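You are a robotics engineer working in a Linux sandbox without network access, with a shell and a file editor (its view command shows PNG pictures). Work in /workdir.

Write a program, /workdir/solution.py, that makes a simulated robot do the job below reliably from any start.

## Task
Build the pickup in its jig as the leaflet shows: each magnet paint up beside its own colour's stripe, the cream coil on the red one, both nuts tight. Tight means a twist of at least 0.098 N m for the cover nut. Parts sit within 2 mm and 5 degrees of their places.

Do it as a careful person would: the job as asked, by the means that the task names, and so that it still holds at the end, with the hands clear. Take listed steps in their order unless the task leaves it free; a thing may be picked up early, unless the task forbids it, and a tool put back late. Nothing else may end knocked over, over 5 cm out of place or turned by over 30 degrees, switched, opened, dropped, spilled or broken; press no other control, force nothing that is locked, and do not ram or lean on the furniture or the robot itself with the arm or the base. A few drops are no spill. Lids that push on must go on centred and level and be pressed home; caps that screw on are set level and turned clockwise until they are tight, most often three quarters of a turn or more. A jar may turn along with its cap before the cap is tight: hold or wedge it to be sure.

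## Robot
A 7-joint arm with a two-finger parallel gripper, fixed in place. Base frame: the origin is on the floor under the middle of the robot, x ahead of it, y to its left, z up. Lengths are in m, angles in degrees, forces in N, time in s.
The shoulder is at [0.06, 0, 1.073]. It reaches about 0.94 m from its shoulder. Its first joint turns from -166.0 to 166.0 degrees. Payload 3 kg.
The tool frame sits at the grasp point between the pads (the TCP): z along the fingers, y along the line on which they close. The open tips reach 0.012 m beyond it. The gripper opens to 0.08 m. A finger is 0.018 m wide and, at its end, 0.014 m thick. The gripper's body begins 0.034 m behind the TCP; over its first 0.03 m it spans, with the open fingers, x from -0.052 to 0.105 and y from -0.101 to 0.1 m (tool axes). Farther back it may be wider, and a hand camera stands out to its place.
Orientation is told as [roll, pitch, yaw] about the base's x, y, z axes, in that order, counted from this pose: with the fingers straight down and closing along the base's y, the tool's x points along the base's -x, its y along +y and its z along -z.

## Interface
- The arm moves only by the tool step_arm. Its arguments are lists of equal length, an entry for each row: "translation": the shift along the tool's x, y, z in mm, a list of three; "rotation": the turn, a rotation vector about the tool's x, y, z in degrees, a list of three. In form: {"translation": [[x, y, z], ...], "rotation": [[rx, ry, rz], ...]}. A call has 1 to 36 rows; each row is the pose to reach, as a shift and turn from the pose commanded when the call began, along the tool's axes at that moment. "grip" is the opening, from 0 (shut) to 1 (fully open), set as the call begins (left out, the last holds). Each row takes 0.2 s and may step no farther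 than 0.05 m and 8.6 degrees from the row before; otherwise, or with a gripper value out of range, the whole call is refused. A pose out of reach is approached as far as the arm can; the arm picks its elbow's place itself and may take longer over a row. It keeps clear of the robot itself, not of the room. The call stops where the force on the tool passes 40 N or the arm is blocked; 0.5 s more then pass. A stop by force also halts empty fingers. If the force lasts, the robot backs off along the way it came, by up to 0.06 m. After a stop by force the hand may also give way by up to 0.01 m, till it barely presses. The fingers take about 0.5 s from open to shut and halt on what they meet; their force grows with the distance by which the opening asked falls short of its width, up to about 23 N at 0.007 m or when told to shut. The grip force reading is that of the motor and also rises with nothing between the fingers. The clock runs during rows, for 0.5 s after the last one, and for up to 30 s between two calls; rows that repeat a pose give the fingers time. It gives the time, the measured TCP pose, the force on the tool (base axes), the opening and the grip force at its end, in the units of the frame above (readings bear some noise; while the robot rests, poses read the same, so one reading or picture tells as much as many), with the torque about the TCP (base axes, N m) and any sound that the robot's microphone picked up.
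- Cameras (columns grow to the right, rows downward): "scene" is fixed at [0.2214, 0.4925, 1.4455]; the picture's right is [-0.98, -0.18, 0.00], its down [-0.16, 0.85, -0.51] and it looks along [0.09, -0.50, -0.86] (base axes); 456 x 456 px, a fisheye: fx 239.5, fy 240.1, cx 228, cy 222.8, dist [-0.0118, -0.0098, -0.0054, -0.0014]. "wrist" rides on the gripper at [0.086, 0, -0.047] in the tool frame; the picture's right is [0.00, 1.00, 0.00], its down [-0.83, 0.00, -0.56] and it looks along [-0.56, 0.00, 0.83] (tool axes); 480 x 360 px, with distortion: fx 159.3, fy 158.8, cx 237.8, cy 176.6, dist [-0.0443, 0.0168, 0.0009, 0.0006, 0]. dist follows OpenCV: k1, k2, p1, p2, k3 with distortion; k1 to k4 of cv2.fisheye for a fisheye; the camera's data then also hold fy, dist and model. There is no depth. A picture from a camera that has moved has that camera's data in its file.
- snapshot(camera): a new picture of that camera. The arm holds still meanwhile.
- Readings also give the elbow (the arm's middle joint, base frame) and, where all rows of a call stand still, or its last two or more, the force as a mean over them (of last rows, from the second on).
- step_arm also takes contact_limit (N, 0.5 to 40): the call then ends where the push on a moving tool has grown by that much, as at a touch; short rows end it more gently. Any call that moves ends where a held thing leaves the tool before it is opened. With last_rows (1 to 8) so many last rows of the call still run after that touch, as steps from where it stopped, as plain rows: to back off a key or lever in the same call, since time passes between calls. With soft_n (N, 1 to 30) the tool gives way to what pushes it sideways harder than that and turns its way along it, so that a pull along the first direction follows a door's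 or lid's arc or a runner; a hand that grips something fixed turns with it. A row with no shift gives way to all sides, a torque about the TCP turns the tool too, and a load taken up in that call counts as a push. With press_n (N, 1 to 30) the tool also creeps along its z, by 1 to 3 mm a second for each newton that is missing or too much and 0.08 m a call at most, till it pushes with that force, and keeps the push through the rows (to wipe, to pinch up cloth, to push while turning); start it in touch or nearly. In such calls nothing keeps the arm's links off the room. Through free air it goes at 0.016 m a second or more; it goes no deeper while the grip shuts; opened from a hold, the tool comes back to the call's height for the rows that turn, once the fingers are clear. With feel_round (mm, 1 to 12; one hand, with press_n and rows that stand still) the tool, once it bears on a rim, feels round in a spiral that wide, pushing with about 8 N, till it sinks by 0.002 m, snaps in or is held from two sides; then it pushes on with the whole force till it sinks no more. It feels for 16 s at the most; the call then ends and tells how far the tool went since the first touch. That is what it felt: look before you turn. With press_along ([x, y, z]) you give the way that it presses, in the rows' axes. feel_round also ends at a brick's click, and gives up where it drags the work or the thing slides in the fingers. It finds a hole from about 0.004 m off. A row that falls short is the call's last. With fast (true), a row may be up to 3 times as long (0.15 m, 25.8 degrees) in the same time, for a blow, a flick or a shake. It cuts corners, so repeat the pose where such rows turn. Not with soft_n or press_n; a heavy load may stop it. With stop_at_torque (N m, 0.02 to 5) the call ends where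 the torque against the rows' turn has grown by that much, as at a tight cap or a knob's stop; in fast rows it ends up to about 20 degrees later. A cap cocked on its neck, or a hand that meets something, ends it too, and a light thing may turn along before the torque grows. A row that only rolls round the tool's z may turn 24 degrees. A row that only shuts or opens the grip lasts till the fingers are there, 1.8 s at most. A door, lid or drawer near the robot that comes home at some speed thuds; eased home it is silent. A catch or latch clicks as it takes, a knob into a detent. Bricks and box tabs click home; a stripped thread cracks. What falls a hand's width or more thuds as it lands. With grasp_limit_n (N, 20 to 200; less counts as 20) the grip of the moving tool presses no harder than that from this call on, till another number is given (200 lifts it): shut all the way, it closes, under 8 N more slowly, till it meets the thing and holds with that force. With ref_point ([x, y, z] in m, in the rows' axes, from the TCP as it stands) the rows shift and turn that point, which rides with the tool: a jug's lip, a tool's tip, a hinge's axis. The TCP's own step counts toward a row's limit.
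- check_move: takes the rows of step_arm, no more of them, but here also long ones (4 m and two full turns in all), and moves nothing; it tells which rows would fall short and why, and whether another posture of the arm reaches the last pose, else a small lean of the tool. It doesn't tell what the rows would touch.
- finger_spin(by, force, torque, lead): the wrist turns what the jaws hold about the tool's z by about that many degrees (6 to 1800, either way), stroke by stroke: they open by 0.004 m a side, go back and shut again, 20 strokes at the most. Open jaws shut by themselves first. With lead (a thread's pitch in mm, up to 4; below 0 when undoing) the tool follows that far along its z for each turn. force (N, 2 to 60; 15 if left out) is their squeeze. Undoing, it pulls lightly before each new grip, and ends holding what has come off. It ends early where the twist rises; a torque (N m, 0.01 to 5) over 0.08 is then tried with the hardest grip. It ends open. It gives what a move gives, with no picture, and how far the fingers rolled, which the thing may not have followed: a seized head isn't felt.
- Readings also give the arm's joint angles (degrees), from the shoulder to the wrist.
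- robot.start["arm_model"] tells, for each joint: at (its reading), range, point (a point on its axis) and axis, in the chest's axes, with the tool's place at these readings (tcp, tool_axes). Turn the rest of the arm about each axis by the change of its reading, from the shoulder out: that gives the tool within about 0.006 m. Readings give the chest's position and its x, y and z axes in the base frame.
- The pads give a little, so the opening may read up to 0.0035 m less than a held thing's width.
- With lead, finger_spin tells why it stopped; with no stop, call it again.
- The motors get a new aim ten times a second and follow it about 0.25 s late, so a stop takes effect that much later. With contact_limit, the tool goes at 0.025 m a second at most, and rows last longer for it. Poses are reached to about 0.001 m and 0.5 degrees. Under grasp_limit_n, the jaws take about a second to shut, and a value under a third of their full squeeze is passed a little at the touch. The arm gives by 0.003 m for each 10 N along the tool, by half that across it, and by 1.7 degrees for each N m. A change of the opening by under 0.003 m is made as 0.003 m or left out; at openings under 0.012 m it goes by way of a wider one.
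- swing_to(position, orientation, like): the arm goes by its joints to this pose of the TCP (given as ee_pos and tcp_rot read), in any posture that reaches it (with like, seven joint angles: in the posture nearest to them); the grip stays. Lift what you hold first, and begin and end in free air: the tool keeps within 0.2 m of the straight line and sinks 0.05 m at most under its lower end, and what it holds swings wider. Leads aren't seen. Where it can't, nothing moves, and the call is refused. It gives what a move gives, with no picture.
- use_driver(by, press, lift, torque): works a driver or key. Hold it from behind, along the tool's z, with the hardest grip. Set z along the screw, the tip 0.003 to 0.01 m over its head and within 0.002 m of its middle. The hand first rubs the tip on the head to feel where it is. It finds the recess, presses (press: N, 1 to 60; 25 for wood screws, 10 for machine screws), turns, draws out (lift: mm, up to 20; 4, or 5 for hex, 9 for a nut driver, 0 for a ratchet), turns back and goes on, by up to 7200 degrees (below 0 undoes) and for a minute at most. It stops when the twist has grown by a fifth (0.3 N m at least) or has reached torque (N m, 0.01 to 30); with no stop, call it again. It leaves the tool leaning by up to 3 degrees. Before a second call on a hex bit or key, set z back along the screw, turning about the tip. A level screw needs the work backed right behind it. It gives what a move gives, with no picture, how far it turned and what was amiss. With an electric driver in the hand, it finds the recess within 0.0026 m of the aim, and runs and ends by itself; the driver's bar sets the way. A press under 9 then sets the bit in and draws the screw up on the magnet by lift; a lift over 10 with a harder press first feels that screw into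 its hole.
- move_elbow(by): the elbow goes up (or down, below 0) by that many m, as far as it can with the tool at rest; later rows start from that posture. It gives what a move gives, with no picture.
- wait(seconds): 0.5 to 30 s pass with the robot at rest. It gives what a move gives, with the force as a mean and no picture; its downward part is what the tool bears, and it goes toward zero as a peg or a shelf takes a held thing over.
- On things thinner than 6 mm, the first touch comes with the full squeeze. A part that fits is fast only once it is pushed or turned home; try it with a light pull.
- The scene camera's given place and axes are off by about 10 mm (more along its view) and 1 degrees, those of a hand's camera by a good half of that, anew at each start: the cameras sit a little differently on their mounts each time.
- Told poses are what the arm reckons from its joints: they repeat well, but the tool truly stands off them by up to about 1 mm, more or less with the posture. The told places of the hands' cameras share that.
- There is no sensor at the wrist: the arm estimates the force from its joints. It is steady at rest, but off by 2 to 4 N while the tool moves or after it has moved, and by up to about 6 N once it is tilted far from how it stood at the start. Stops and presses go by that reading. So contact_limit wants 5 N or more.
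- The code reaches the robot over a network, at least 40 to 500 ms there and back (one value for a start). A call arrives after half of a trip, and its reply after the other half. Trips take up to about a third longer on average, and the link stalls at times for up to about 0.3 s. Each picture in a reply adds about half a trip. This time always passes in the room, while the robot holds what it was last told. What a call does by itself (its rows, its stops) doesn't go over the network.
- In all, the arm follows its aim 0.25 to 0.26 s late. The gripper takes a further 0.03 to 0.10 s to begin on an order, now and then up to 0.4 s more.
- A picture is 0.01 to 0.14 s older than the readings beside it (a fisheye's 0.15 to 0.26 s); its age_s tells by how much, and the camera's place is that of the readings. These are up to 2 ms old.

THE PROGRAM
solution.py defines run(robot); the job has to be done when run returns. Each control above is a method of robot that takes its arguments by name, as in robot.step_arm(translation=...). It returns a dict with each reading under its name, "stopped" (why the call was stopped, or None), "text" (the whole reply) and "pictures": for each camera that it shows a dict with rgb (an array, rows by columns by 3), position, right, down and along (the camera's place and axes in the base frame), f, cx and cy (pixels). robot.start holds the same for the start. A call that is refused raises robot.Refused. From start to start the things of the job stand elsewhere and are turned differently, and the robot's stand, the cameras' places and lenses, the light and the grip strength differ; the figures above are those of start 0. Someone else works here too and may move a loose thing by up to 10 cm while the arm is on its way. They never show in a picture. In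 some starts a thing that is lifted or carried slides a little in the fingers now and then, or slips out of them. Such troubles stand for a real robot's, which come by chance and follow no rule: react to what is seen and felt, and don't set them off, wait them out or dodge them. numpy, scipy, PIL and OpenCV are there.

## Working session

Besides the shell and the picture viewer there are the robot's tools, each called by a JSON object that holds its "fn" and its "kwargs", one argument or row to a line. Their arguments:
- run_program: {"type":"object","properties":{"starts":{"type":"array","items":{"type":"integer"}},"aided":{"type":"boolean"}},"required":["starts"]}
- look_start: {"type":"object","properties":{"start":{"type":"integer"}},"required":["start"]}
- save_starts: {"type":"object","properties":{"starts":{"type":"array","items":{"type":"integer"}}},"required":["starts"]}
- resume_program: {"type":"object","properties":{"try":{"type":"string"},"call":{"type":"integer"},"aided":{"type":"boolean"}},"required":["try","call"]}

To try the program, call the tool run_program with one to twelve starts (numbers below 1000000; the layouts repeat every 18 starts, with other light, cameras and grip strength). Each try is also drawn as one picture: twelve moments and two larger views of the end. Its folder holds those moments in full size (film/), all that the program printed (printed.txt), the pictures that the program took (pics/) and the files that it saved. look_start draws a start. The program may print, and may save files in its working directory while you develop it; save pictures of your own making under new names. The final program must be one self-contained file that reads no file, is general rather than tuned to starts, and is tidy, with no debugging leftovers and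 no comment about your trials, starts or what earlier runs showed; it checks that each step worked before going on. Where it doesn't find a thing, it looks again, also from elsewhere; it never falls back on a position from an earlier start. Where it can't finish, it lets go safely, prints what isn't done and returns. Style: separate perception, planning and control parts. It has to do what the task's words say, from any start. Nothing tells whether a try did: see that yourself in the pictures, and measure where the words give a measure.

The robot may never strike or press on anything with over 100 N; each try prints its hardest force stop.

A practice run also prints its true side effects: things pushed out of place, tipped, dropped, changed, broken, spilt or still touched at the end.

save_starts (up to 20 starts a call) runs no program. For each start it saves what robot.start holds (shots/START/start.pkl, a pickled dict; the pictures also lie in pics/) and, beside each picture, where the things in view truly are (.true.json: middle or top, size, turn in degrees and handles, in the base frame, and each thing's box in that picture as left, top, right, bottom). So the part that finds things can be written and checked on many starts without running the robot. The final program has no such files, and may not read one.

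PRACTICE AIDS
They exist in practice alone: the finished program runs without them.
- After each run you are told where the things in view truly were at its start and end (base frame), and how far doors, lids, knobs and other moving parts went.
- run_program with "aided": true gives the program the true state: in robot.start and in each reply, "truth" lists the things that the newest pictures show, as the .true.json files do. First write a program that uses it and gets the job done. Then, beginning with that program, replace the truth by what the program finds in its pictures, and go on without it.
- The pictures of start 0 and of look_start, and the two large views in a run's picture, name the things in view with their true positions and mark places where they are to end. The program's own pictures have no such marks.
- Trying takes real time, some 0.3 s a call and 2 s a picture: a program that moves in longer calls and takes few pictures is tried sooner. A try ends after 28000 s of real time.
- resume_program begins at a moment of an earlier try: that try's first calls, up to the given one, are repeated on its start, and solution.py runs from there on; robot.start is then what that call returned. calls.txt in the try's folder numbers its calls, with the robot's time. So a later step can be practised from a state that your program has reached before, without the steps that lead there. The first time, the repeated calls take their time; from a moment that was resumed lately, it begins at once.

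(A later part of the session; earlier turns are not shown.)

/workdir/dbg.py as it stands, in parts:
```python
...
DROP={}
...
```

{"fn": "run_program", "kwargs": {
  "starts": [108,109,110,111,113,114,116,117],
  "aided": true
}}

```text
start 108: the program ran to its end; ended at 2110 s after 1348 calls; force stops 0; side effects: none; picture: runs/027_start108/film.png
truly, at the start (base frame, m): baseplate middle [0.313, 0.402, 0.758], turned 144.0 degrees; red magnet middle [0.283, 0.62, 0.757], turned -43.0 degrees; cream coil middle [0.411, 0.239, 0.747], turned 138.0 degrees; blue magnet middle [0.32, 0.66, 0.757], turned -43.0 degrees; black coil middle [0.494, 0.247, 0.747], turned 145.0 degrees; pole piece middle [0.465, 0.435, 0.762], turned -87.0 degrees; pole piece middle [0.369, 0.305, 0.75], turned 88.0 degrees; pole piece middle [0.426, 0.632, 0.75], turned -116.0 degrees; pickup cover middle [0.572, 0.373, 0.748], turned -9.0 degrees; cover nut middle [0.704, 0.417, 0.745], turned -130.0 degrees; cover nut middle [0.742, 0.382, 0.745], turned 174.0 degrees; burnt valve middle [0.658, 0.209, 0.786], turned -45.0 degrees; cage nut middle [0.734, 0.11, 0.905], turned -45.0 degrees; valve holder middle [0.658, 0.209, 0.75], turned -41.0 degrees; rectifier valve middle [0.761, 0.083, 0.843], turned -45.0 degrees
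truly, at the end (base frame, m): baseplate middle [0.423, 0.472, 0.77], turned 135.0 degrees; red magnet middle [0.414, 0.463, 0.757], turned -44.0 degrees; cream coil middle [0.411, 0.239, 0.747], turned 138.0 degrees; blue magnet middle [0.35, 0.398, 0.743], turned 135.0 degrees; black coil middle [0.494, 0.247, 0.747], turned 145.0 degrees; pole piece middle [0.211, 0.412, 0.75], turned -146.0 degrees; pole piece middle [0.179, 0.473, 0.75], turned 177.0 degrees; pole piece middle [0.153, 0.457, 0.75], turned -82.0 degrees; pole piece middle [0.541, 0.504, 0.75], turned -134.0 degrees; pole piece middle [0.369, 0.305, 0.75], turned 88.0 degrees; pole piece middle [0.426, 0.632, 0.75], turned -116.0 degrees; pickup cover middle [0.572, 0.373, 0.748], turned -9.0 degrees; pole holder middle [0.218, 0.557, 0.748], turned -45.0 degrees; magnet rest middle [0.302, 0.64, 0.747], turned -43.0 degrees; pickup leaflet middle [0.614, 0.664, 0.873], turned -48.0 degrees; burnt valve middle [0.658, 0.209, 0.786], turned -45.0 degrees
['1x DROP baseplate', '3x Setback: dropped', '1x DROP red magnet', '1x DROP blue magnet', '3x SLIP blue magnet step 2', '3x Setback: the blue magnet has slipped from the fingers', '1x Setback: the fingers met something over the blue magnet', '1x Setback: no blue magnet is to be seen', '1x Not done: blue magnet, black coil, cream coil, pole piece, pole piece,']
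END todo 16 calls 1348 pics 556 t 2109.9

start 109: the program ran to its end; ended at 1219 s after 748 calls; force stops 0; side effects: none; picture: runs/027_start109/film.png
truly, at the start (base frame, m): baseplate middle [0.262, 0.376, 0.758], turned -153.0 degrees; red magnet middle [0.202, 0.631, 0.757], turned -42.0 degrees; cream coil middle [0.36, 0.245, 0.747], turned 34.0 degrees; blue magnet middle [0.238, 0.672, 0.757], turned -42.0 degrees; black coil middle [0.523, 0.336, 0.747], turned -173.0 degrees; pole piece middle [0.148, 0.387, 0.75], turned -150.0 degrees; pole piece middle [0.385, 0.626, 0.75], turned -118.0 degrees; pole piece middle [0.292, 0.581, 0.75], turned 114.0 degrees; pole piece middle [0.129, 0.772, 0.75], turned 140.0 degrees; pole piece middle [0.017, 0.636, 0.75], turned 35.0 degrees; pole piece middle [0.369, 0.567, 0.75], turned -177.0 degrees; pole piece middle [0.107, 0.457, 0.75], turned 2.0 degrees; pole piece middle [0.325, 0.508, 0.762], turned 40.0 degrees; pole piece middle [0.139, 0.626, 0.75], turned 107.0 degrees; pole piece middle [0.384, 0.561, 0.745], turned 139.0 degrees; pickup cover middle [0.458, 0.498, 0.748], turned 129.0 degrees
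truly, at the end (base frame, m): baseplate middle [0.353, 0.472, 0.77], turned -45.0 degrees; red magnet middle [0.344, 0.463, 0.757], turned 135.0 degrees; cream coil middle [0.36, 0.245, 0.747], turned 34.0 degrees; blue magnet middle [0.362, 0.482, 0.757], turned 135.0 degrees; black coil middle [0.46, 0.495, 0.764], turned -61.0 degrees; pole piece middle [0.148, 0.387, 0.75], turned -150.0 degrees; pole piece middle [0.385, 0.626, 0.75], turned -118.0 degrees; pole piece middle [0.277, 0.573, 0.745], turned 124.0 degrees; pole piece middle [0.129, 0.772, 0.75], turned 140.0 degrees; pole piece middle [0.017, 0.636, 0.75], turned 35.0 degrees; pole piece middle [0.332, 0.324, 0.75], turned -6.0 degrees; pole piece middle [0.139, 0.626, 0.75], turned 107.0 degrees; pole piece middle [0.384, 0.561, 0.745], turned 139.0 degrees; pickup cover middle [0.46, 0.499, 0.748], turned 131.0 degrees; cover nut middle [0.467, 0.399, 0.745], turned 127.0 degrees; cover nut middle [0.677, 0.363, 0.745], turned 78.0 degrees
['1x DROP baseplate', '4x Setback: dropped', '1x DROP red magnet', '1x Setback: the fingers met something over the red magnet', '1x DROP blue magnet', '1x DROP black coil', '5x Setback: no black coil is to be seen', '1x Not done: black coil, cream coil, pole piece, pole piece, pole piece, ']
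END todo 15 calls 748 pics 306 t 1218.6

start 110: the program ran to its end; ended at 3157 s after 1944 calls; force stops 0; side effects: none; picture: runs/027_start110/film.png
truly, at the start (base frame, m): baseplate middle [0.467, 0.143, 0.758], turned -57.0 degrees; red magnet middle [0.447, 0.437, 0.757], turned -38.0 degrees; cream coil middle [0.676, -0.031, 0.747], turned -66.0 degrees; blue magnet middle [0.48, 0.479, 0.757], turned -38.0 degrees; black coil middle [0.591, 0.067, 0.747], turned 93.0 degrees; pole piece middle [0.314, 0.457, 0.75], turned -130.0 degrees; pole piece middle [0.243, 0.38, 0.75], turned 52.0 degrees; pole piece middle [0.617, 0.319, 0.75], turned 151.0 degrees; pole piece middle [0.579, 0.397, 0.75], turned 39.0 degrees; pole piece middle [0.345, 0.207, 0.75], turned 108.0 degrees; pole piece middle [0.349, 0.447, 0.75], turned -108.0 degrees; pole piece middle [0.408, 0.226, 0.75], turned -31.0 degrees; pole piece middle [0.564, 0.239, 0.762], turned -143.0 degrees; pole piece middle [0.615, 0.18, 0.762], turned -169.0 degrees; pickup cover middle [0.736, 0.166, 0.748], turned -37.0 degrees; cover nut middle [0.722, 0.334, 0.745], turned -80.0 degrees
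truly, at the end (base frame, m): baseplate middle [0.564, 0.26, 0.77], turned 135.0 degrees; red magnet middle [0.556, 0.251, 0.757], turned 135.0 degrees; cream coil middle [0.494, 0.152, 0.751], turned 135.0 degrees; black coil middle [0.573, 0.269, 0.767], turned -45.0 degrees; pole piece middle [0.314, 0.457, 0.75], turned -130.0 degrees; pole piece middle [0.243, 0.38, 0.75], turned 52.0 degrees; pole piece middle [0.613, 0.319, 0.75], turned 155.0 degrees; pole piece middle [0.579, 0.397, 0.75], turned 39.0 degrees; pole piece middle [0.345, 0.207, 0.75], turned 108.0 degrees; pole piece middle [0.349, 0.447, 0.75], turned -108.0 degrees; pole piece middle [0.408, 0.226, 0.75], turned -31.0 degrees; pole piece middle [0.72, 0.278, 0.75], turned -44.0 degrees; pole piece middle [0.573, 0.131, 0.745], turned 8.0 degrees; pickup cover middle [0.736, 0.166, 0.748], turned -37.0 degrees; cover nut middle [0.722, 0.334, 0.745], turned -80.0 degrees; cover nut middle [0.872, 0.218, 0.745], turned -83.0 degrees
['1x DROP baseplate', '5x Setback: dropped', '1x DROP red magnet', '1x DROP blue magnet', '1x DROP black coil', '1x DROP cream coil', '5x Setback: no cream coil is to be seen', '1x Not done: cream coil, pole piece, pole piece, pole piece, pole piece, ']
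END todo 14 calls 1944 pics 779 t 3156.9

start 111: the program did not end by itself; ended at 1984 s after 1308 calls; force stops 0; side effects: none; picture: runs/027_start111/film.png
truly, at the start (base frame, m): baseplate middle [0.593, 0.153, 0.758], turned 21.0 degrees; red magnet middle [0.747, 0.446, 0.757], turned -103.0 degrees; cream coil middle [0.606, -0.092, 0.747], turned 38.0 degrees; blue magnet middle [0.8, 0.434, 0.757], turned -103.0 degrees; black coil middle [0.619, 0.032, 0.747], turned 122.0 degrees; pole piece middle [0.6, 0.518, 0.75], turned 31.0 degrees; pole piece middle [0.564, 0.249, 0.75], turned 94.0 degrees; pole piece middle [0.655, 0.23, 0.75], turned 152.0 degrees; pole piece middle [0.579, 0.325, 0.75], turned 46.0 degrees; pole piece middle [0.566, 0.485, 0.75], turned -107.0 degrees; pole piece middle [0.558, -0.019, 0.75], turned 164.0 degrees; pickup cover middle [0.753, -0.033, 0.748], turned 82.0 degrees; pole holder middle [0.648, 0.39, 0.748], turned -90.0 degrees
truly, at the end (base frame, m): baseplate middle [0.733, 0.185, 0.77], turned 90.0 degrees; red magnet middle [0.72, 0.185, 0.757], turned -90.0 degrees; cream coil middle [0.72, 0.185, 0.767], turned -90.0 degrees; blue magnet middle [0.746, 0.185, 0.757], turned -90.0 degrees; black coil middle [0.746, 0.185, 0.767], turned -90.0 degrees; pole piece middle [0.746, 0.221, 0.77], turned 32.0 degrees; pole piece middle [0.844, 0.22, 0.745], turned -89.0 degrees; pole piece middle [0.628, 0.2, 0.75], turned 35.0 degrees; pole piece middle [0.72, 0.221, 0.77], turned -134.0 degrees; pole piece middle [0.746, 0.186, 0.77], turned 122.0 degrees; pole piece middle [0.746, 0.203, 0.77], turned 165.0 degrees; pole piece middle [0.844, 0.201, 0.75], turned -10.0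 degrees; pole piece middle [0.72, 0.203, 0.77], turned -106.0 degrees; pole piece middle [0.72, 0.185, 0.77], turned -56.0 degrees; pole piece middle [0.629, 0.247, 0.745], turned -90.0 degrees; pickup cover middle [0.753, -0.033, 0.748], turned 82.0 degrees

start 113: the program ran to its end; ended at 2978 s after 1860 calls; force stops 0; side effects: none; picture: runs/027_start113/film.png
truly, at the start (base frame, m): baseplate middle [0.504, 0.247, 0.758], turned -96.0 degrees; red magnet middle [0.734, 0.499, 0.757], turned -91.0 degrees; cream coil middle [0.515, 0.011, 0.747], turned 144.0 degrees; blue magnet middle [0.788, 0.498, 0.757], turned -91.0 degrees; black coil middle [0.491, 0.119, 0.747], turned -177.0 degrees; pole piece middle [0.633, 0.236, 0.762], turned 139.0 degrees; pole piece middle [0.632, 0.613, 0.75], turned -81.0 degrees; pole piece middle [0.456, 0.492, 0.75], turned 73.0 degrees; pole piece middle [0.47, 0.576, 0.75], turned 99.0 degrees; pole piece middle [0.447, 0.44, 0.75], turned -151.0 degrees; pole piece middle [0.434, 0.207, 0.75], turned 161.0 degrees; pole piece middle [0.674, 0.502, 0.75], turned 57.0 degrees; pole piece middle [0.537, 0.155, 0.75], turned 134.0 degrees; pole piece middle [0.562, 0.37, 0.75], turned 102.0 degrees; pickup cover middle [0.668, 0.08, 0.748], turned -56.0 degrees; cover nut middle [0.762, 0.025, 0.745], turned -23.0 degrees
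truly, at the end (base frame, m): baseplate middle [0.633, 0.285, 0.77], turned -90.0 degrees; cream coil middle [0.62, 0.284, 0.767], turned -90.0 degrees; black coil middle [0.646, 0.285, 0.767], turned -90.0 degrees; pole piece middle [0.76, 0.421, 0.745], turned 68.0 degrees; pickup cover middle [0.667, 0.08, 0.748], turned -55.0 degrees; cover nut middle [0.763, 0.072, 0.745], turned -67.0 degrees; cover nut middle [0.762, 0.025, 0.745], turned -23.0 degrees; magnet rest middle [0.744, 0.489, 0.747], turned -91.0 degrees; pole holder middle [0.548, 0.49, 0.748], turned -90.0 degrees; pickup leaflet middle [0.929, 0.192, 0.873], turned -101.0 degrees
['1x DROP baseplate', '11x Setback: dropped', '1x DROP red magnet', '1x DROP blue magnet', '1x DROP black coil', '1x DROP cream coil', "1x Setback: the cream coil isn't where it was seen", '6x DROP pole piece', "7x Setback: the hand can't get at the pole piece", '1x Setback: the fingers met something over the lying pole piece', '1x Not done: pole piece, cover, nut, nut']
END todo 4 calls 1860 pics 711 t 2977.9

start 114: the program ran to its end; ended at 3852 s after 1799 calls; force stops 0; side effects: none; picture: runs/027_start114/film.png
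truly, at the start (base frame, m): baseplate middle [0.356, 0.314, 0.758], turned -5.0 degrees; red magnet middle [0.379, 0.57, 0.757], turned -45.0 degrees; cream coil middle [0.629, 0.083, 0.747], turned 78.0 degrees; blue magnet middle [0.417, 0.608, 0.757], turned -45.0 degrees; black coil middle [0.49, 0.202, 0.747], turned -70.0 degrees; pole piece middle [0.244, 0.403, 0.75], turned 52.0 degrees; pole piece middle [0.315, 0.561, 0.75], turned -2.0 degrees; pickup cover middle [0.645, 0.262, 0.748], turned -58.0 degrees; pole holder middle [0.288, 0.486, 0.748], turned -45.0 degrees
truly, at the end (base frame, m): baseplate middle [0.494, 0.401, 0.77], turned 135.0 degrees; red magnet middle [0.398, 0.327, 0.743], turned -45.0 degrees; cream coil middle [0.629, 0.083, 0.747], turned 78.0 degrees; blue magnet middle [0.417, 0.608, 0.757], turned -45.0 degrees; black coil middle [0.49, 0.202, 0.747], turned -70.0 degrees; pole piece middle [0.506, 0.292, 0.75], turned -4.0 degrees; pole piece middle [0.607, 0.362, 0.75], turned 49.0 degrees; pole piece middle [0.558, 0.253, 0.75], turned -88.0 degrees; pole piece middle [0.244, 0.403, 0.75], turned 52.0 degrees; pole piece middle [0.315, 0.561, 0.75], turned -2.0 degrees; pole piece middle [0.568, 0.476, 0.75], turned 16.0 degrees; pole piece middle [0.594, 0.428, 0.75], turned -125.0 degrees; pole piece middle [0.542, 0.14, 0.75], turned -133.0 degrees; pickup cover middle [0.645, 0.262, 0.748], turned -58.0 degrees; cover nut middle [0.682, 0.454, 0.745], turned -58.0 degrees; cover nut middle [0.675, 0.347, 0.745], turned -160.0 degrees
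['1x DROP baseplate', '2x Setback: dropped', '1x DROP red magnet', '5x Setback: no red magnet is to be seen', '1x Not done: red magnet, blue magnet, black coil, cream coil, pole piece,']
END todo 17 calls 1799 pics 740 t 3852.2

start 116: the program ran to its end; ended at 582 s after 310 calls; force stops 0; side effects: none; picture: runs/027_start116/film.png
truly, at the start (base frame, m): baseplate middle [0.437, 0.238, 0.758], turned 173.0 degrees; red magnet middle [0.461, 0.519, 0.757], turned -26.0 degrees; cream coil middle [0.584, 0.106, 0.747], turned -14.0 degrees; blue magnet middle [0.485, 0.568, 0.757], turned -26.0 degrees; black coil middle [0.666, 0.121, 0.747], turned 129.0 degrees; pole piece middle [0.628, 0.468, 0.75], turned -101.0 degrees; pole piece middle [0.648, 0.503, 0.75], turned -163.0 degrees; pole piece middle [0.589, 0.422, 0.75], turned 7.0 degrees; pole piece middle [0.528, 0.165, 0.75], turned -19.0 degrees; pole piece middle [0.407, 0.467, 0.75], turned 87.0 degrees; pole piece middle [0.373, 0.487, 0.75], turned -3.0 degrees; pole piece middle [0.376, 0.31, 0.75], turned -17.0 degrees; pole piece middle [0.671, 0.467, 0.75], turned -121.0 degrees; pole piece middle [0.56, 0.245, 0.75], turned 39.0 degrees; pole piece middle [0.705, 0.401, 0.75], turned -74.0 degrees; pickup cover middle [0.728, 0.189, 0.748], turned -40.0 degrees
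truly, at the end (base frame, m): baseplate middle [0.516, 0.272, 0.765], turned -35.0 degrees; red magnet middle [0.461, 0.519, 0.757], turned -26.0 degrees; cream coil middle [0.584, 0.106, 0.747], turned -14.0 degrees; blue magnet middle [0.485, 0.568, 0.757], turned -26.0 degrees; black coil middle [0.666, 0.121, 0.747], turned 129.0 degrees; pole piece middle [0.628, 0.468, 0.75], turned -101.0 degrees; pole piece middle [0.648, 0.503, 0.75], turned -163.0 degrees; pole piece middle [0.528, 0.165, 0.75], turned -19.0 degrees; pole piece middle [0.407, 0.467, 0.75], turned 87.0 degrees; pole piece middle [0.373, 0.487, 0.75], turned -3.0 degrees; pole piece middle [0.671, 0.467, 0.75], turned -121.0 degrees; pole piece middle [0.567, 0.217, 0.75], turned 43.0 degrees; pickup cover middle [0.728, 0.189, 0.748], turned -40.0 degrees; cover nut middle [0.691, 0.326, 0.745], turned -17.0 degrees; cover nut middle [0.636, 0.384, 0.745], turned 146.0 degrees; pickup leaflet middle [0.7, 0.623, 0.873], turned -46.0 degrees
['1x DROP baseplate', '1x Setback: dropped', "1x Setback: the baseplate isn't where it was seen", '4x Setback: no baseplate is to be seen', '1x Not done: baseplate, red magnet, blue magnet, black coil, cream coil, ']
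END todo 18 calls 310 pics 133 t 582.1

start 117: the program ran to its end; ended at 225 s after 163 calls; force stops 0; side effects: none; picture: runs/027_start117/film.png
truly, at the start (base frame, m): baseplate middle [0.288, 0.398, 0.758], turned 167.0 degrees; red magnet middle [0.289, 0.754, 0.757], turned -44.0 degrees; cream coil middle [0.414, 0.336, 0.747], turned 79.0 degrees; blue magnet middle [0.326, 0.793, 0.757], turned -44.0 degrees; black coil middle [0.495, 0.405, 0.747], turned -45.0 degrees; pole piece middle [0.236, 0.709, 0.75], turned 122.0 degrees; pole piece middle [0.471, 0.613, 0.75], turned 130.0 degrees; pole piece middle [0.412, 0.535, 0.762], turned 29.0 degrees; pole piece middle [0.378, 0.521, 0.762], turned 88.0 degrees; pole piece middle [0.209, 0.743, 0.75], turned 14.0 degrees; pole piece middle [0.337, 0.602, 0.762], turned -105.0 degrees; pole piece middle [0.273, 0.583, 0.75], turned 24.0 degrees; pole piece middle [0.137, 0.561, 0.75], turned -46.0 degrees; pole piece middle [0.074, 0.66, 0.75], turned -111.0 degrees; pickup cover middle [0.538, 0.541, 0.748], turned -121.0 degrees; pole holder middle [0.182, 0.663, 0.748], turned -45.0 degrees
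truly, at the end (base frame, m): baseplate middle [0.288, 0.398, 0.758], turned 167.0 degrees; red magnet middle [0.289, 0.754, 0.757], turned -44.0 degrees; cream coil middle [0.414, 0.336, 0.747], turned 79.0 degrees; blue magnet middle [0.326, 0.793, 0.757], turned -44.0 degrees; black coil middle [0.495, 0.405, 0.747], turned -45.0 degrees; pole piece middle [0.236, 0.709, 0.75], turned 122.0 degrees; pole piece middle [0.471, 0.613, 0.75], turned 130.0 degrees; pole piece middle [0.412, 0.535, 0.762], turned 29.0 degrees; pole piece middle [0.378, 0.521, 0.762], turned 88.0 degrees; pole piece middle [0.138, 0.823, 0.75], turned -127.0 degrees; pole piece middle [0.209, 0.743, 0.75], turned 14.0 degrees; pole piece middle [0.337, 0.602, 0.762], turned -105.0 degrees; pole piece middle [0.273, 0.583, 0.75], turned 24.0 degrees; pole piece middle [0.137, 0.561, 0.75], turned -46.0 degrees; pole piece middle [0.074, 0.66, 0.75], turned -111.0 degrees; pickup cover middle [0.538, 0.541, 0.748], turned -121.0 degrees
["5x Setback: the pictures of the jig don't agree", "1x Setback: the jig isn't to be seen", '1x Not done: baseplate, red magnet, blue magnet, black coil, cream coil, ']
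END todo 18 calls 163 pics 77 t 225.0
```

```bash
cd /workdir; cat > tr.sh <<'E'
#!/bin/sh
# usage: tr.sh run start [pattern]
grep -E "${3:-DROP|FOUND|Setback|SLIP|drag|lift_off|turn_over|short |touch [2-9-]|touch [0-9][0-9]|None|Trace|Error}" runs/$(printf %03d $1)_start$2/trace.txt | grep -v "Setback: dropped" | sed -E 's/ +/ /g; s/piece//; s/\. / /g; s/\.\]/]/g' | cut -c1-${4:-150}
E
chmod +x tr.sh; ./tr.sh 27 108 | head -60; echo; ./tr.sh 27 109 | head -24; echo; tail -5 runs/027_start111/trace.txt | cut -c1-200; cat runs/027_start111/printed.txt | tail; ls runs/027_start111
```

```text
[105|47] DROP baseplate [-59 -15 37]
[130|57] FOUND baseplate [-69 -19 12] upright tilt 0 bench False down False | true [-3.8 0.9 9.9] tilt 7 yaw 1
[130|57] lift_off
[166|72] FOUND baseplate [ -18 -120 -5] upright tilt 0 bench True down False | true [-0.3 -0.5 10.9] tilt 0 yaw 0
[211|88] DROP red magnet [ 15 -11 52]
[236|98] FOUND red magnet [ 2 -3 5] upright tilt 0 bench False down False | true [-1 -0.2 -0 ] tilt 0 yaw -1
[236|98] lift_off
[236|98] drag
[266|110] FOUND red magnet [ 4 -31 5] upright tilt 0 bench False down False | true [-2.1 -1.2 -0 ] tilt 6 yaw 0
[266|110] lift_off
[302|125] FOUND red magnet [ -1 -106 -9] upright tilt 0 bench True down False | true [-0.4 -0.1 -0 ] tilt 0 yaw 0
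[347|141] DROP blue magnet [-30 20 66]
[372|151] FOUND blue magnet [-48 64 -2] upright tilt 10 bench False down True | true [ 0.3 -1.2 1.8] tilt 166 yaw 0
[372|151] lift_off
[408|166] FOUND blue magnet [ -16 -121 -9] upright tilt 0 bench True down True | true [-1.4 -1.1 -0 ] tilt 180 yaw 0
[408|166] turn_over
[408|166] lift_off
[417|169] SLIP at [ -15 -121 14] from [ -15 -121 15] dt 4.3 rows 27
[417|169] Setback: the blue magnet has slipped from the fingers
[441|179] FOUND blue magnet [ -14 -120 -9] upright tilt 0 bench True down True | true [-0.3 -0.8 -0 ] tilt 180 yaw 0
[441|179] turn_over
[441|179] lift_off
[477|194] FOUND blue magnet [ -14 -120 -9] upright tilt 0 bench True down True | true [-0.9 -1 -0 ] tilt 180 yaw 0
[477|194] turn_over
[477|194] lift_off
[513|209] FOUND blue magnet [ -14 -120 -9] upright tilt 0 bench True down True | true [-0.8 -0.2 -0 ] tilt 180 yaw 0
[513|209] turn_over
[513|209] lift_off
[549|224] FOUND blue magnet [ -15 -120 -9] upright tilt 0 bench True down True | true [-0.4 -1 -0 ] tilt 180 yaw 0
[549|224] turn_over
[549|224] lift_off
[554|226] Setback: the fingers met something over the blue magnet
[604|247] FOUND blue magnet [ 39 -88 -9] upright tilt 0 bench True down True | true [-1.1 -1.2 -0 ] tilt 180 yaw 0
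[625|257] FOUND blue magnet [ 39 -88 -9] upright tilt 0 bench True down True | true [-1.4 -0.8 -0 ] tilt 180 yaw 0
[625|257] turn_over
[635|260] SLIP at [ -33 -121 56] from [ 25 -121 105] dt 7.3 rows 36
[635|260] Setback: the blue magnet has slipped from the fingers
[659|270] FOUND blue magnet [ 36 -88 -5] upright tilt 7 bench False down True | true [-2.2 -2.1 2.7] tilt 172 yaw 0
[659|270] lift_off
[695|285] FOUND blue magnet [ -4 -105 -9] upright tilt 0 bench True down True | true [-0.2 -2.5 -0 ] tilt 180 yaw 0
[695|285] turn_over
[695|285] lift_off
[731|300] FOUND blue magnet [ -2 -104 -9] upright tilt 0 bench True down True | true [-0.5 -0.8 -0 ] tilt 180 yaw 0
[731|300] turn_over
[731|300] lift_off
[767|315] FOUND blue magnet [ -0 -105 -9] upright tilt 0 bench True down True | true [-1 -0.8 -0 ] tilt 180 yaw 0
[767|315] turn_over
[767|315] lift_off
[803|330] FOUND blue magnet [ -0 -105 -9] upright tilt 0 bench True down True | true [-0.7 -1.3 -0 ] tilt 180 yaw 0
[803|330] turn_over
[803|330] lift_off
[839|345] FOUND blue magnet [ 0 -104 -9] upright tilt 0 bench True down True | true [-1.2 -1.4 -0 ] tilt 180 yaw 0
[839|345] turn_over
[839|345] lift_off
[901|371] FOUND blue magnet [ -2 -105 -9] upright tilt 0 bench True down True | true [ 0.6 -2.3 -0 ] tilt 180 yaw 0
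[922|381] FOUND blue magnet [ 0 -105 -9] upright tilt 0 bench True down True | true [-0.9 -0.8 -0 ] tilt 180 yaw 0
[922|381] turn_over
[922|381] lift_off
[958|396] FOUND blue magnet [ -0 -104 -9] upright tilt 0 bench True down True | true [-0.9 -1.7 -0 ] tilt 180 yaw 0
[958|396] turn_over

[105|47] DROP baseplate [ 75 -19 30]
[130|57] FOUND baseplate [ 78 -35 12] upright tilt 0 bench False down False | true [-0.4 -0.2 8.9] tilt 6 yaw 1
[130|57] lift_off
[157|68] FOUND baseplate [ 301 -134 -5] upright tilt 0 bench True down False | true [ 1.2 1.1 10.9] tilt 0 yaw 0
[202|84] DROP red magnet [-109 -4 60]
[227|94] FOUND red magnet [-113 9 -1] upright tilt 5 bench False down False | true [0.6 0.7 0.3] tilt 14 yaw -1
[227|94] lift_off
[232|96] Setback: the fingers met something over the red magnet
[284|118] lift_off
[321|133] FOUND red magnet [ -15 -119 -9] upright tilt 0 bench True down False | true [ 0.9 1.8 -0 ] tilt 0 yaw 0
[366|149] DROP blue magnet [-109 37 36]
[391|159] FOUND blue magnet [-119 36 -1] askew tilt 11 bench False down False | true [1.1 2 0.3] tilt 10 yaw 0
[391|159] lift_off
[427|174] FOUND blue magnet [ -15 -121 -9] upright tilt 0 bench True down False | true [ 1.2 1.1 -0 ] tilt 0 yaw 0
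[472|190] DROP black coil [52 52 39]
[497|200] NOT FOUND black coil [(60, 94, 12, 180)]
[544|221] NOT FOUND black coil [(60, 94, 12, 180)]
[544|221] Setback: no black coil is to be seen
[594|242] NOT FOUND black coil [(60, 94, 12, 180)]
[594|242] Setback: no black coil is to be seen
[644|263] NOT FOUND black coil [(60, 94, 12, 180)]
[644|263] Setback: no black coil is to be seen
[694|284] NOT FOUND black coil [(60, 94, 12, 180)]
[694|284] Setback: no black coil is to be seen

[1237|489]        held pole piece [-1.5 -0.4  4.7] tilt 87 vs 0 
[1237|489]     lower off [-0.13 -0.24  0.24]
[1261|499]      FOUND pole piece [ -62. -104.   -7.] sideways tilt 90 bench True down False | true [ 0.6 -1.6  0.3] tilt 90 yaw 90
[1261|499]  look_over_bench
[1261|499]   straighten_arm
calls.txt
film
film.png
pics
printed.txt
solution.py
trace.txt
```

```bash
cd /workdir; free -m; cat /sys/fs/cgroup/memory.max /sys/fs/cgroup/memory.events 2>/dev/null; ./tr.sh 27 110 | head -34; echo; ./tr.sh 27 111 | head -70
```

```text
               total        used        free      shared  buff/cache   available
Mem:            3984         366        3252          13         601        3618
Swap:              0           0           0
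[105|47] DROP baseplate [70 2 37]
[130|57] FOUND baseplate [78 -0 -0] askew tilt 12 bench False down False | true [ 1.8 -4.2 21.1] tilt 13 yaw 3
[130|57] lift_off
[166|72] FOUND baseplate [ 30 -149 -5] upright tilt 0 bench True down False | true [ 1.9 -0.5 10.9] tilt 0 yaw 0
[211|88] DROP red magnet [-47 -58 44]
[236|98] FOUND red magnet [-49 -87 -9] upright tilt 0 bench True down False | true [ 2 -0.1 -0 ] tilt 0 yaw 1
[238|99] lift_off
[274|114] FOUND red magnet [ 16 -120 -9] upright tilt 0 bench True down False | true [ 1.5 0.2 -0 ] tilt 0 yaw 1
[319|130] DROP blue magnet [67 44 39]
[344|140] FOUND blue magnet [69 74 -9] upright tilt 0 bench True down False | true [ 0.9 -0.2 -0 ] tilt 0 yaw 0
[346|141] lift_off
[346|141] drag
[376|153] FOUND blue magnet [40 82 -9] upright tilt 0 bench True down False | true [ 0.6 -0.8 -0 ] tilt 0 yaw 2
[378|154] lift_off
[414|169] FOUND blue magnet [ 14 -121 -9] upright tilt 0 bench True down False | true [ 1.3 -0.3 -0 ] tilt 0 yaw 0
[459|185] DROP black coil [13 34 39]
[484|195] FOUND black coil [ 7 44 7] upright tilt 0 bench False down False | true [-0.3 -0.8 2 ] tilt 14 yaw 1
[484|195] lift_off
[520|210] FOUND black coil [ 16 -122 -5] upright tilt 0 bench True down False | true [ 0.9 -0.1 -0 ] tilt 0 yaw 0
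[603|238] DROP cream coil [-5 0 49]
[628|248] FOUND cream coil [ 1 -10 18] askew tilt 25 bench False down False | true [ 0.4 -2.5 3.3] tilt 60 yaw 2
[628|248] lift_off
[628|248] drag
[633|250] touch 6.9
[658|260] FOUND cream coil [ 0 -16 19] upright tilt 0 bench False down False | true [-0.2 -2.3 -0.4] tilt 159 yaw 0
[658|260] lift_off
[658|260] drag
[663|262] touch 3.0
[688|272] FOUND cream coil [ 1 -41 12] upright tilt 0 bench False down False | true [ 0.2 -2.7 -1 ] tilt 90 yaw 1
[688|272] lift_off
[724|287] FOUND cream coil [ 15 -120 -1] sideways tilt 90 bench True down False | true [ 1.5 0.1 -0.2] tilt 90 yaw 1
[724|287] drag
[754|299] FOUND cream coil [ 15 -90 -1] sideways tilt 90 bench True down False | true [ 0.8 0 -0.2] tilt 90 yaw -1
[754|299] drag

[79|37] SLIP at [140 -38 40] from [10 19 37] dt 3.4 rows 16
[79|37] Setback: the pole  has slipped from the fingers
[103|47] NOT FOUND pole  [(-331, -133, -2, 0), (-298, -167, -2, 0), (-138, -154, -2, 0), (-62, -169, -2, 0), (-43, -78, -2, 0), (-39, 85, -7, 90), (-1
[170|76] DROP baseplate [ 3 19 28]
[195|86] FOUND baseplate [ 4 24 12] upright tilt 0 bench False down False | true [-3.6 -1.6 9.9] tilt 5 yaw 2
[195|86] lift_off
[231|101] FOUND baseplate [ 29 -105 -5] upright tilt 0 bench True down False | true [ 0.8 -1.9 10.9] tilt 0 yaw -1
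[293|123] DROP red magnet [ 13 -26 42]
[318|133] FOUND red magnet [ 9 -47 3] upright tilt 0 bench False down False | true [ 2.1 -1.3 0 ] tilt 0 yaw 0
[318|133] lift_off
[318|133] drag
[324|135] short [ 2 -2 -9] 0 turn -16 -15 rows 16 [16.6, 40.9, -1.6, 108.7, 1.3, 30.5, 14.3] ['press_n']
[348|145] FOUND red magnet [ 17 -59 -5] askew tilt 30 bench False down False | true [ 1.7 -1.6 3.4] tilt 47 yaw 0
[348|145] lift_off
[348|145] drag
[353|147] touch 4.6
[354|147] short [ 1 0 -12] 1 turn 75 74 rows 15 [1.4, 41.0, 13.9, 111.5, -18.5, 29.3, -61.9] ['press_n']
[378|157] FOUND red magnet [ 17 -79 -9] upright tilt 0 bench True down False | true [ 0.9 -2 -0 ] tilt 0 yaw 1
[380|158] lift_off
[380|158] drag
[410|170] FOUND red magnet [ 41 -93 -9] upright tilt 0 bench True down False | true [ 0.5 -1.7 -0 ] tilt 0 yaw 1
[412|171] lift_off
[448|186] FOUND red magnet [ 44 -136 -9] upright tilt 0 bench True down False | true [ 0.6 -2.1 -0 ] tilt 0 yaw 0
[510|208] DROP blue magnet [-5 -3 43]
[535|218] FOUND blue magnet [ -8 -10 17] upright tilt 0 bench False down False | true [ 0 -1.1 -0.2] tilt 0 yaw 0
[535|218] lift_off
[571|233] FOUND blue magnet [ 15 -135 -9] upright tilt 0 bench True down False | true [ 0.7 -1.3 -0 ] tilt 0 yaw 0
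[616|249] DROP black coil [ 3 8 41]
[641|259] FOUND black coil [ 0 11 15] upright tilt 0 bench False down False | true [ 0.4 -1 4 ] tilt 19 yaw 0
[660|266] Setback: the cream coil isn't where it was seen
[721|291] DROP cream coil [-6 34 40]
[746|301] FOUND cream coil [ 4 88 -1] askew tilt 61 bench False down False | true [ 3.1 -1.4 -4.3] tilt 0 yaw -3
[746|301] lift_off
[746|301] drag
[751|303] touch -2.7
[776|313] FOUND cream coil [22 84 -5] upright tilt 0 bench True down False | true [ 1.1 -1.9 -0 ] tilt 0 yaw 0
[889|353] DROP pole  [-9 7 39]
[914|363] FOUND pole  [-35 112 -7] sideways tilt 90 bench True down False | true [-0.5 -1.1 0.3] tilt 90 yaw -89
[916|364] Setback: the pole  isn't where it was seen
[966|385] FOUND pole  [-9 7 32] upright tilt 0 bench False down False | true [ 0.4 -1.9 0 ] tilt 0 yaw -86
[987|395] FOUND pole  [-9 7 32] upright tilt 0 bench False down False | true [ 0.4 -2 0 ] tilt 0 yaw -86
[987|395] lift_off
[1023|410] NOT FOUND pole  [(-298, -167, -2, 0), (-138, -154, -2, 0), (-36, 13, 18, 0), (-35, -13, 18, 0), (-34, 111, -7, 90), (-15, 111, -2, 0), (-13
[1170|462] DROP pole  [-72 -20 26]
[1195|472] FOUND pole  [-62 -15 5] sideways tilt 90 bench False down False | true [-1.2 -1.5 0.3] tilt 90 yaw 81
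[1195|472] lift_off
[1195|472] drag
[1225|484] FOUND pole  [-75 -21 5] sideways tilt 90 bench False down False | true [-2 -2.5 0.3] tilt 90 yaw 63
[1225|484] lift_off
[1261|499] FOUND pole  [ -62 -104 -7] sideways tilt 90 bench True down False | true [ 0.6 -1.6 0.3] tilt 90 yaw 90
```

```bash
cd /workdir; ./tr.sh 27 113 | head -70;  echo; ./tr.sh 27 114 | head -14; echo; ./tr.sh 27 116 | head -8; echo; ./tr.sh 27 117 | head -3
```

```text
[105|47] DROP baseplate [26 19 38]
[130|57] FOUND baseplate [33 14 12] upright tilt 0 bench False down False | true [-3.3 0.5 9.9] tilt 4 yaw 2
[130|57] lift_off
[166|72] FOUND baseplate [ -0 -135 -5] upright tilt 0 bench True down False | true [-0.7 0.5 10.9] tilt 0 yaw 0
[228|94] DROP red magnet [ 20 -31 54]
[253|104] FOUND red magnet [ 32 -65 -2] upright tilt 4 bench False down False | true [-0 1.5 0.6] tilt 17 yaw 2
[253|104] lift_off
[253|104] drag
[258|106] touch 3.3
[259|106] short [ 2 0 -11] 0 turn -26 -28 rows 16 [44.4, 34.0, -14.0, 125.5, 20.4, 22.3, 14.2] ['press_n']
[283|116] FOUND red magnet [ 30 -90 -9] upright tilt 0 bench True down False | true [-0.1 0.6 -0 ] tilt 0 yaw -1
[360|143] DROP blue magnet [ 2 -52 44]
[385|153] FOUND blue magnet [ -3 -66 -9] upright tilt 0 bench True down False | true [-0.5 0.7 -0 ] tilt 0 yaw 1
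[387|154] lift_off
[387|154] drag
[417|166] FOUND blue magnet [ -4 -96 -9] upright tilt 0 bench True down False | true [-1 0.7 -0 ] tilt 0 yaw 1
[475|186] DROP black coil [ 8 23 52]
[500|196] FOUND black coil [ 7 22 21] upright tilt 0 bench False down False | true [-0.8 1.5 -0.2] tilt 0 yaw 0
[500|196] lift_off
[536|211] FOUND black coil [ -1 -120 -5] upright tilt 0 bench True down False | true [-0.2 0.7 -0 ] tilt 0 yaw 0
[581|227] DROP cream coil [104 41 28]
[606|237] FOUND cream coil [103 45 10] upright tilt 0 bench False down False | true [-0.9 -0.7 -0.8] tilt 14 yaw 0
[606|237] lift_off
[642|252] FOUND cream coil [ 31 -119 -5] upright tilt 0 bench True down False | true [-0.9 0.2 -0 ] tilt 0 yaw 0
[648|253] Setback: the cream coil isn't where it was seen
[743|290] DROP pole  [54 5 52]
[768|300] FOUND pole  [113 56 -7] sideways tilt 90 bench True down False | true [-1.3 0.8 0.3] tilt 90 yaw -89
[847|328] DROP pole  [-29 39 40]
[872|338] FOUND pole  [-136 128 -7] sideways tilt 90 bench True down False | true [-1.9 0.9 0.3] tilt 90 yaw 87
[951|366] DROP pole  [-4 29 54]
[976|376] FOUND pole  [-73 172 -7] sideways tilt 90 bench True down False | true [-2.6 0.3 0.3] tilt 90 yaw 90
[1021|392] DROP pole  [-100 10 32]
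[1046|402] FOUND pole  [-116 27 -7] sideways tilt 90 bench True down False | true [-0.9 1.1 0.3] tilt 90 yaw 88
[1199|454] DROP pole  [ 22 -15 44]
[1224|464] FOUND pole  [37 -5 27] sideways tilt 90 bench False down False | true [-2.2 -0.4 0.3] tilt 87 yaw -90
[1224|464] lift_off
[1260|479] FOUND pole  [ 30 -107 -7] sideways tilt 90 bench True down False | true [-0.3 1.1 0.3] tilt 90 yaw 89
[1266|480] lift_off
[1266|480] drag
[1266|480] Setback: the hand can't get at the pole 
[1323|504] Setback: the fingers met something over the lying pole 
[1492|565] DROP pole  [ 38 -38 46]
[1517|575] FOUND pole  [ 66 -75 -7] sideways tilt 90 bench True down False | true [-0.2 0.9 0.3] tilt 90 yaw -88
[1596|600] lift_off
[1596|600] drag
[1596|600] Setback: the hand can't get at the pole 
[1648|622] lift_off
[1648|622] drag
[1648|622] Setback: the hand can't get at the pole 
[1700|644] lift_off
[1700|644] drag
[1700|644] Setback: the hand can't get at the pole 
[1752|666] lift_off
[1752|666] drag
[1752|666] Setback: the hand can't get at the pole 
[1804|688] lift_off
[1804|688] drag
[1804|688] Setback: the hand can't get at the pole 
[1856|710] lift_off
[1856|710] drag
[1856|710] Setback: the hand can't get at the pole 

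[122|53] DROP baseplate [-16 1 40]
[147|63] FOUND baseplate [-18 11 12] upright tilt 0 bench False down False | true [-2.2 -5 9.9] tilt 7 yaw -2
[147|63] lift_off
[183|78] FOUND baseplate [ -17 -149 -5] upright tilt 0 bench True down False | true [-1.4 -1.1 10.9] tilt 0 yaw 1
[228|94] DROP red magnet [-11 -5 44]
[253|104] FOUND red magnet [-0 6 17] upright tilt 0 bench False down True | true [ 0 -1.4 -0.2] tilt 180 yaw -2
[253|104] lift_off
[289|119] FOUND red magnet [ -17 -119 -9] upright tilt 0 bench True down True | true [-0.1 -1.9 -0 ] tilt 180 yaw 0
[289|119] turn_over
[289|119] lift_off
[325|134] FOUND red magnet [ -16 -120 -9] upright tilt 0 bench True down True | true [-1.4 -1.2 -0 ] tilt 180 yaw 0
[325|134] turn_over
[325|134] lift_off
[361|149] FOUND red magnet [ -15 -119 -9] upright tilt 0 bench True down True | true [-0.5 -1.7 -0 ] tilt 180 yaw 0

[79|37] DROP baseplate [ 4 -65 41]
[104|47] FOUND baseplate [ 6 -74 -3] upright tilt 3 bench True down False | true [ 1.2 -1.4 15.8] tilt 13 yaw -1
[106|48] Setback: the baseplate isn't where it was seen
[156|69] NOT FOUND baseplate [(8, -74, 13, 13)]
[156|69] Setback: no baseplate is to be seen
[206|90] NOT FOUND baseplate [(8, -74, 13, 13)]
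[206|90] Setback: no baseplate is to be seen
[256|111] NOT FOUND baseplate [(8, -74, 13, 13)]

[29|13] Setback: the pictures of the jig don't agree
[58|27] Setback: the pictures of the jig don't agree
[84|37] Setback: the jig isn't to be seen
```

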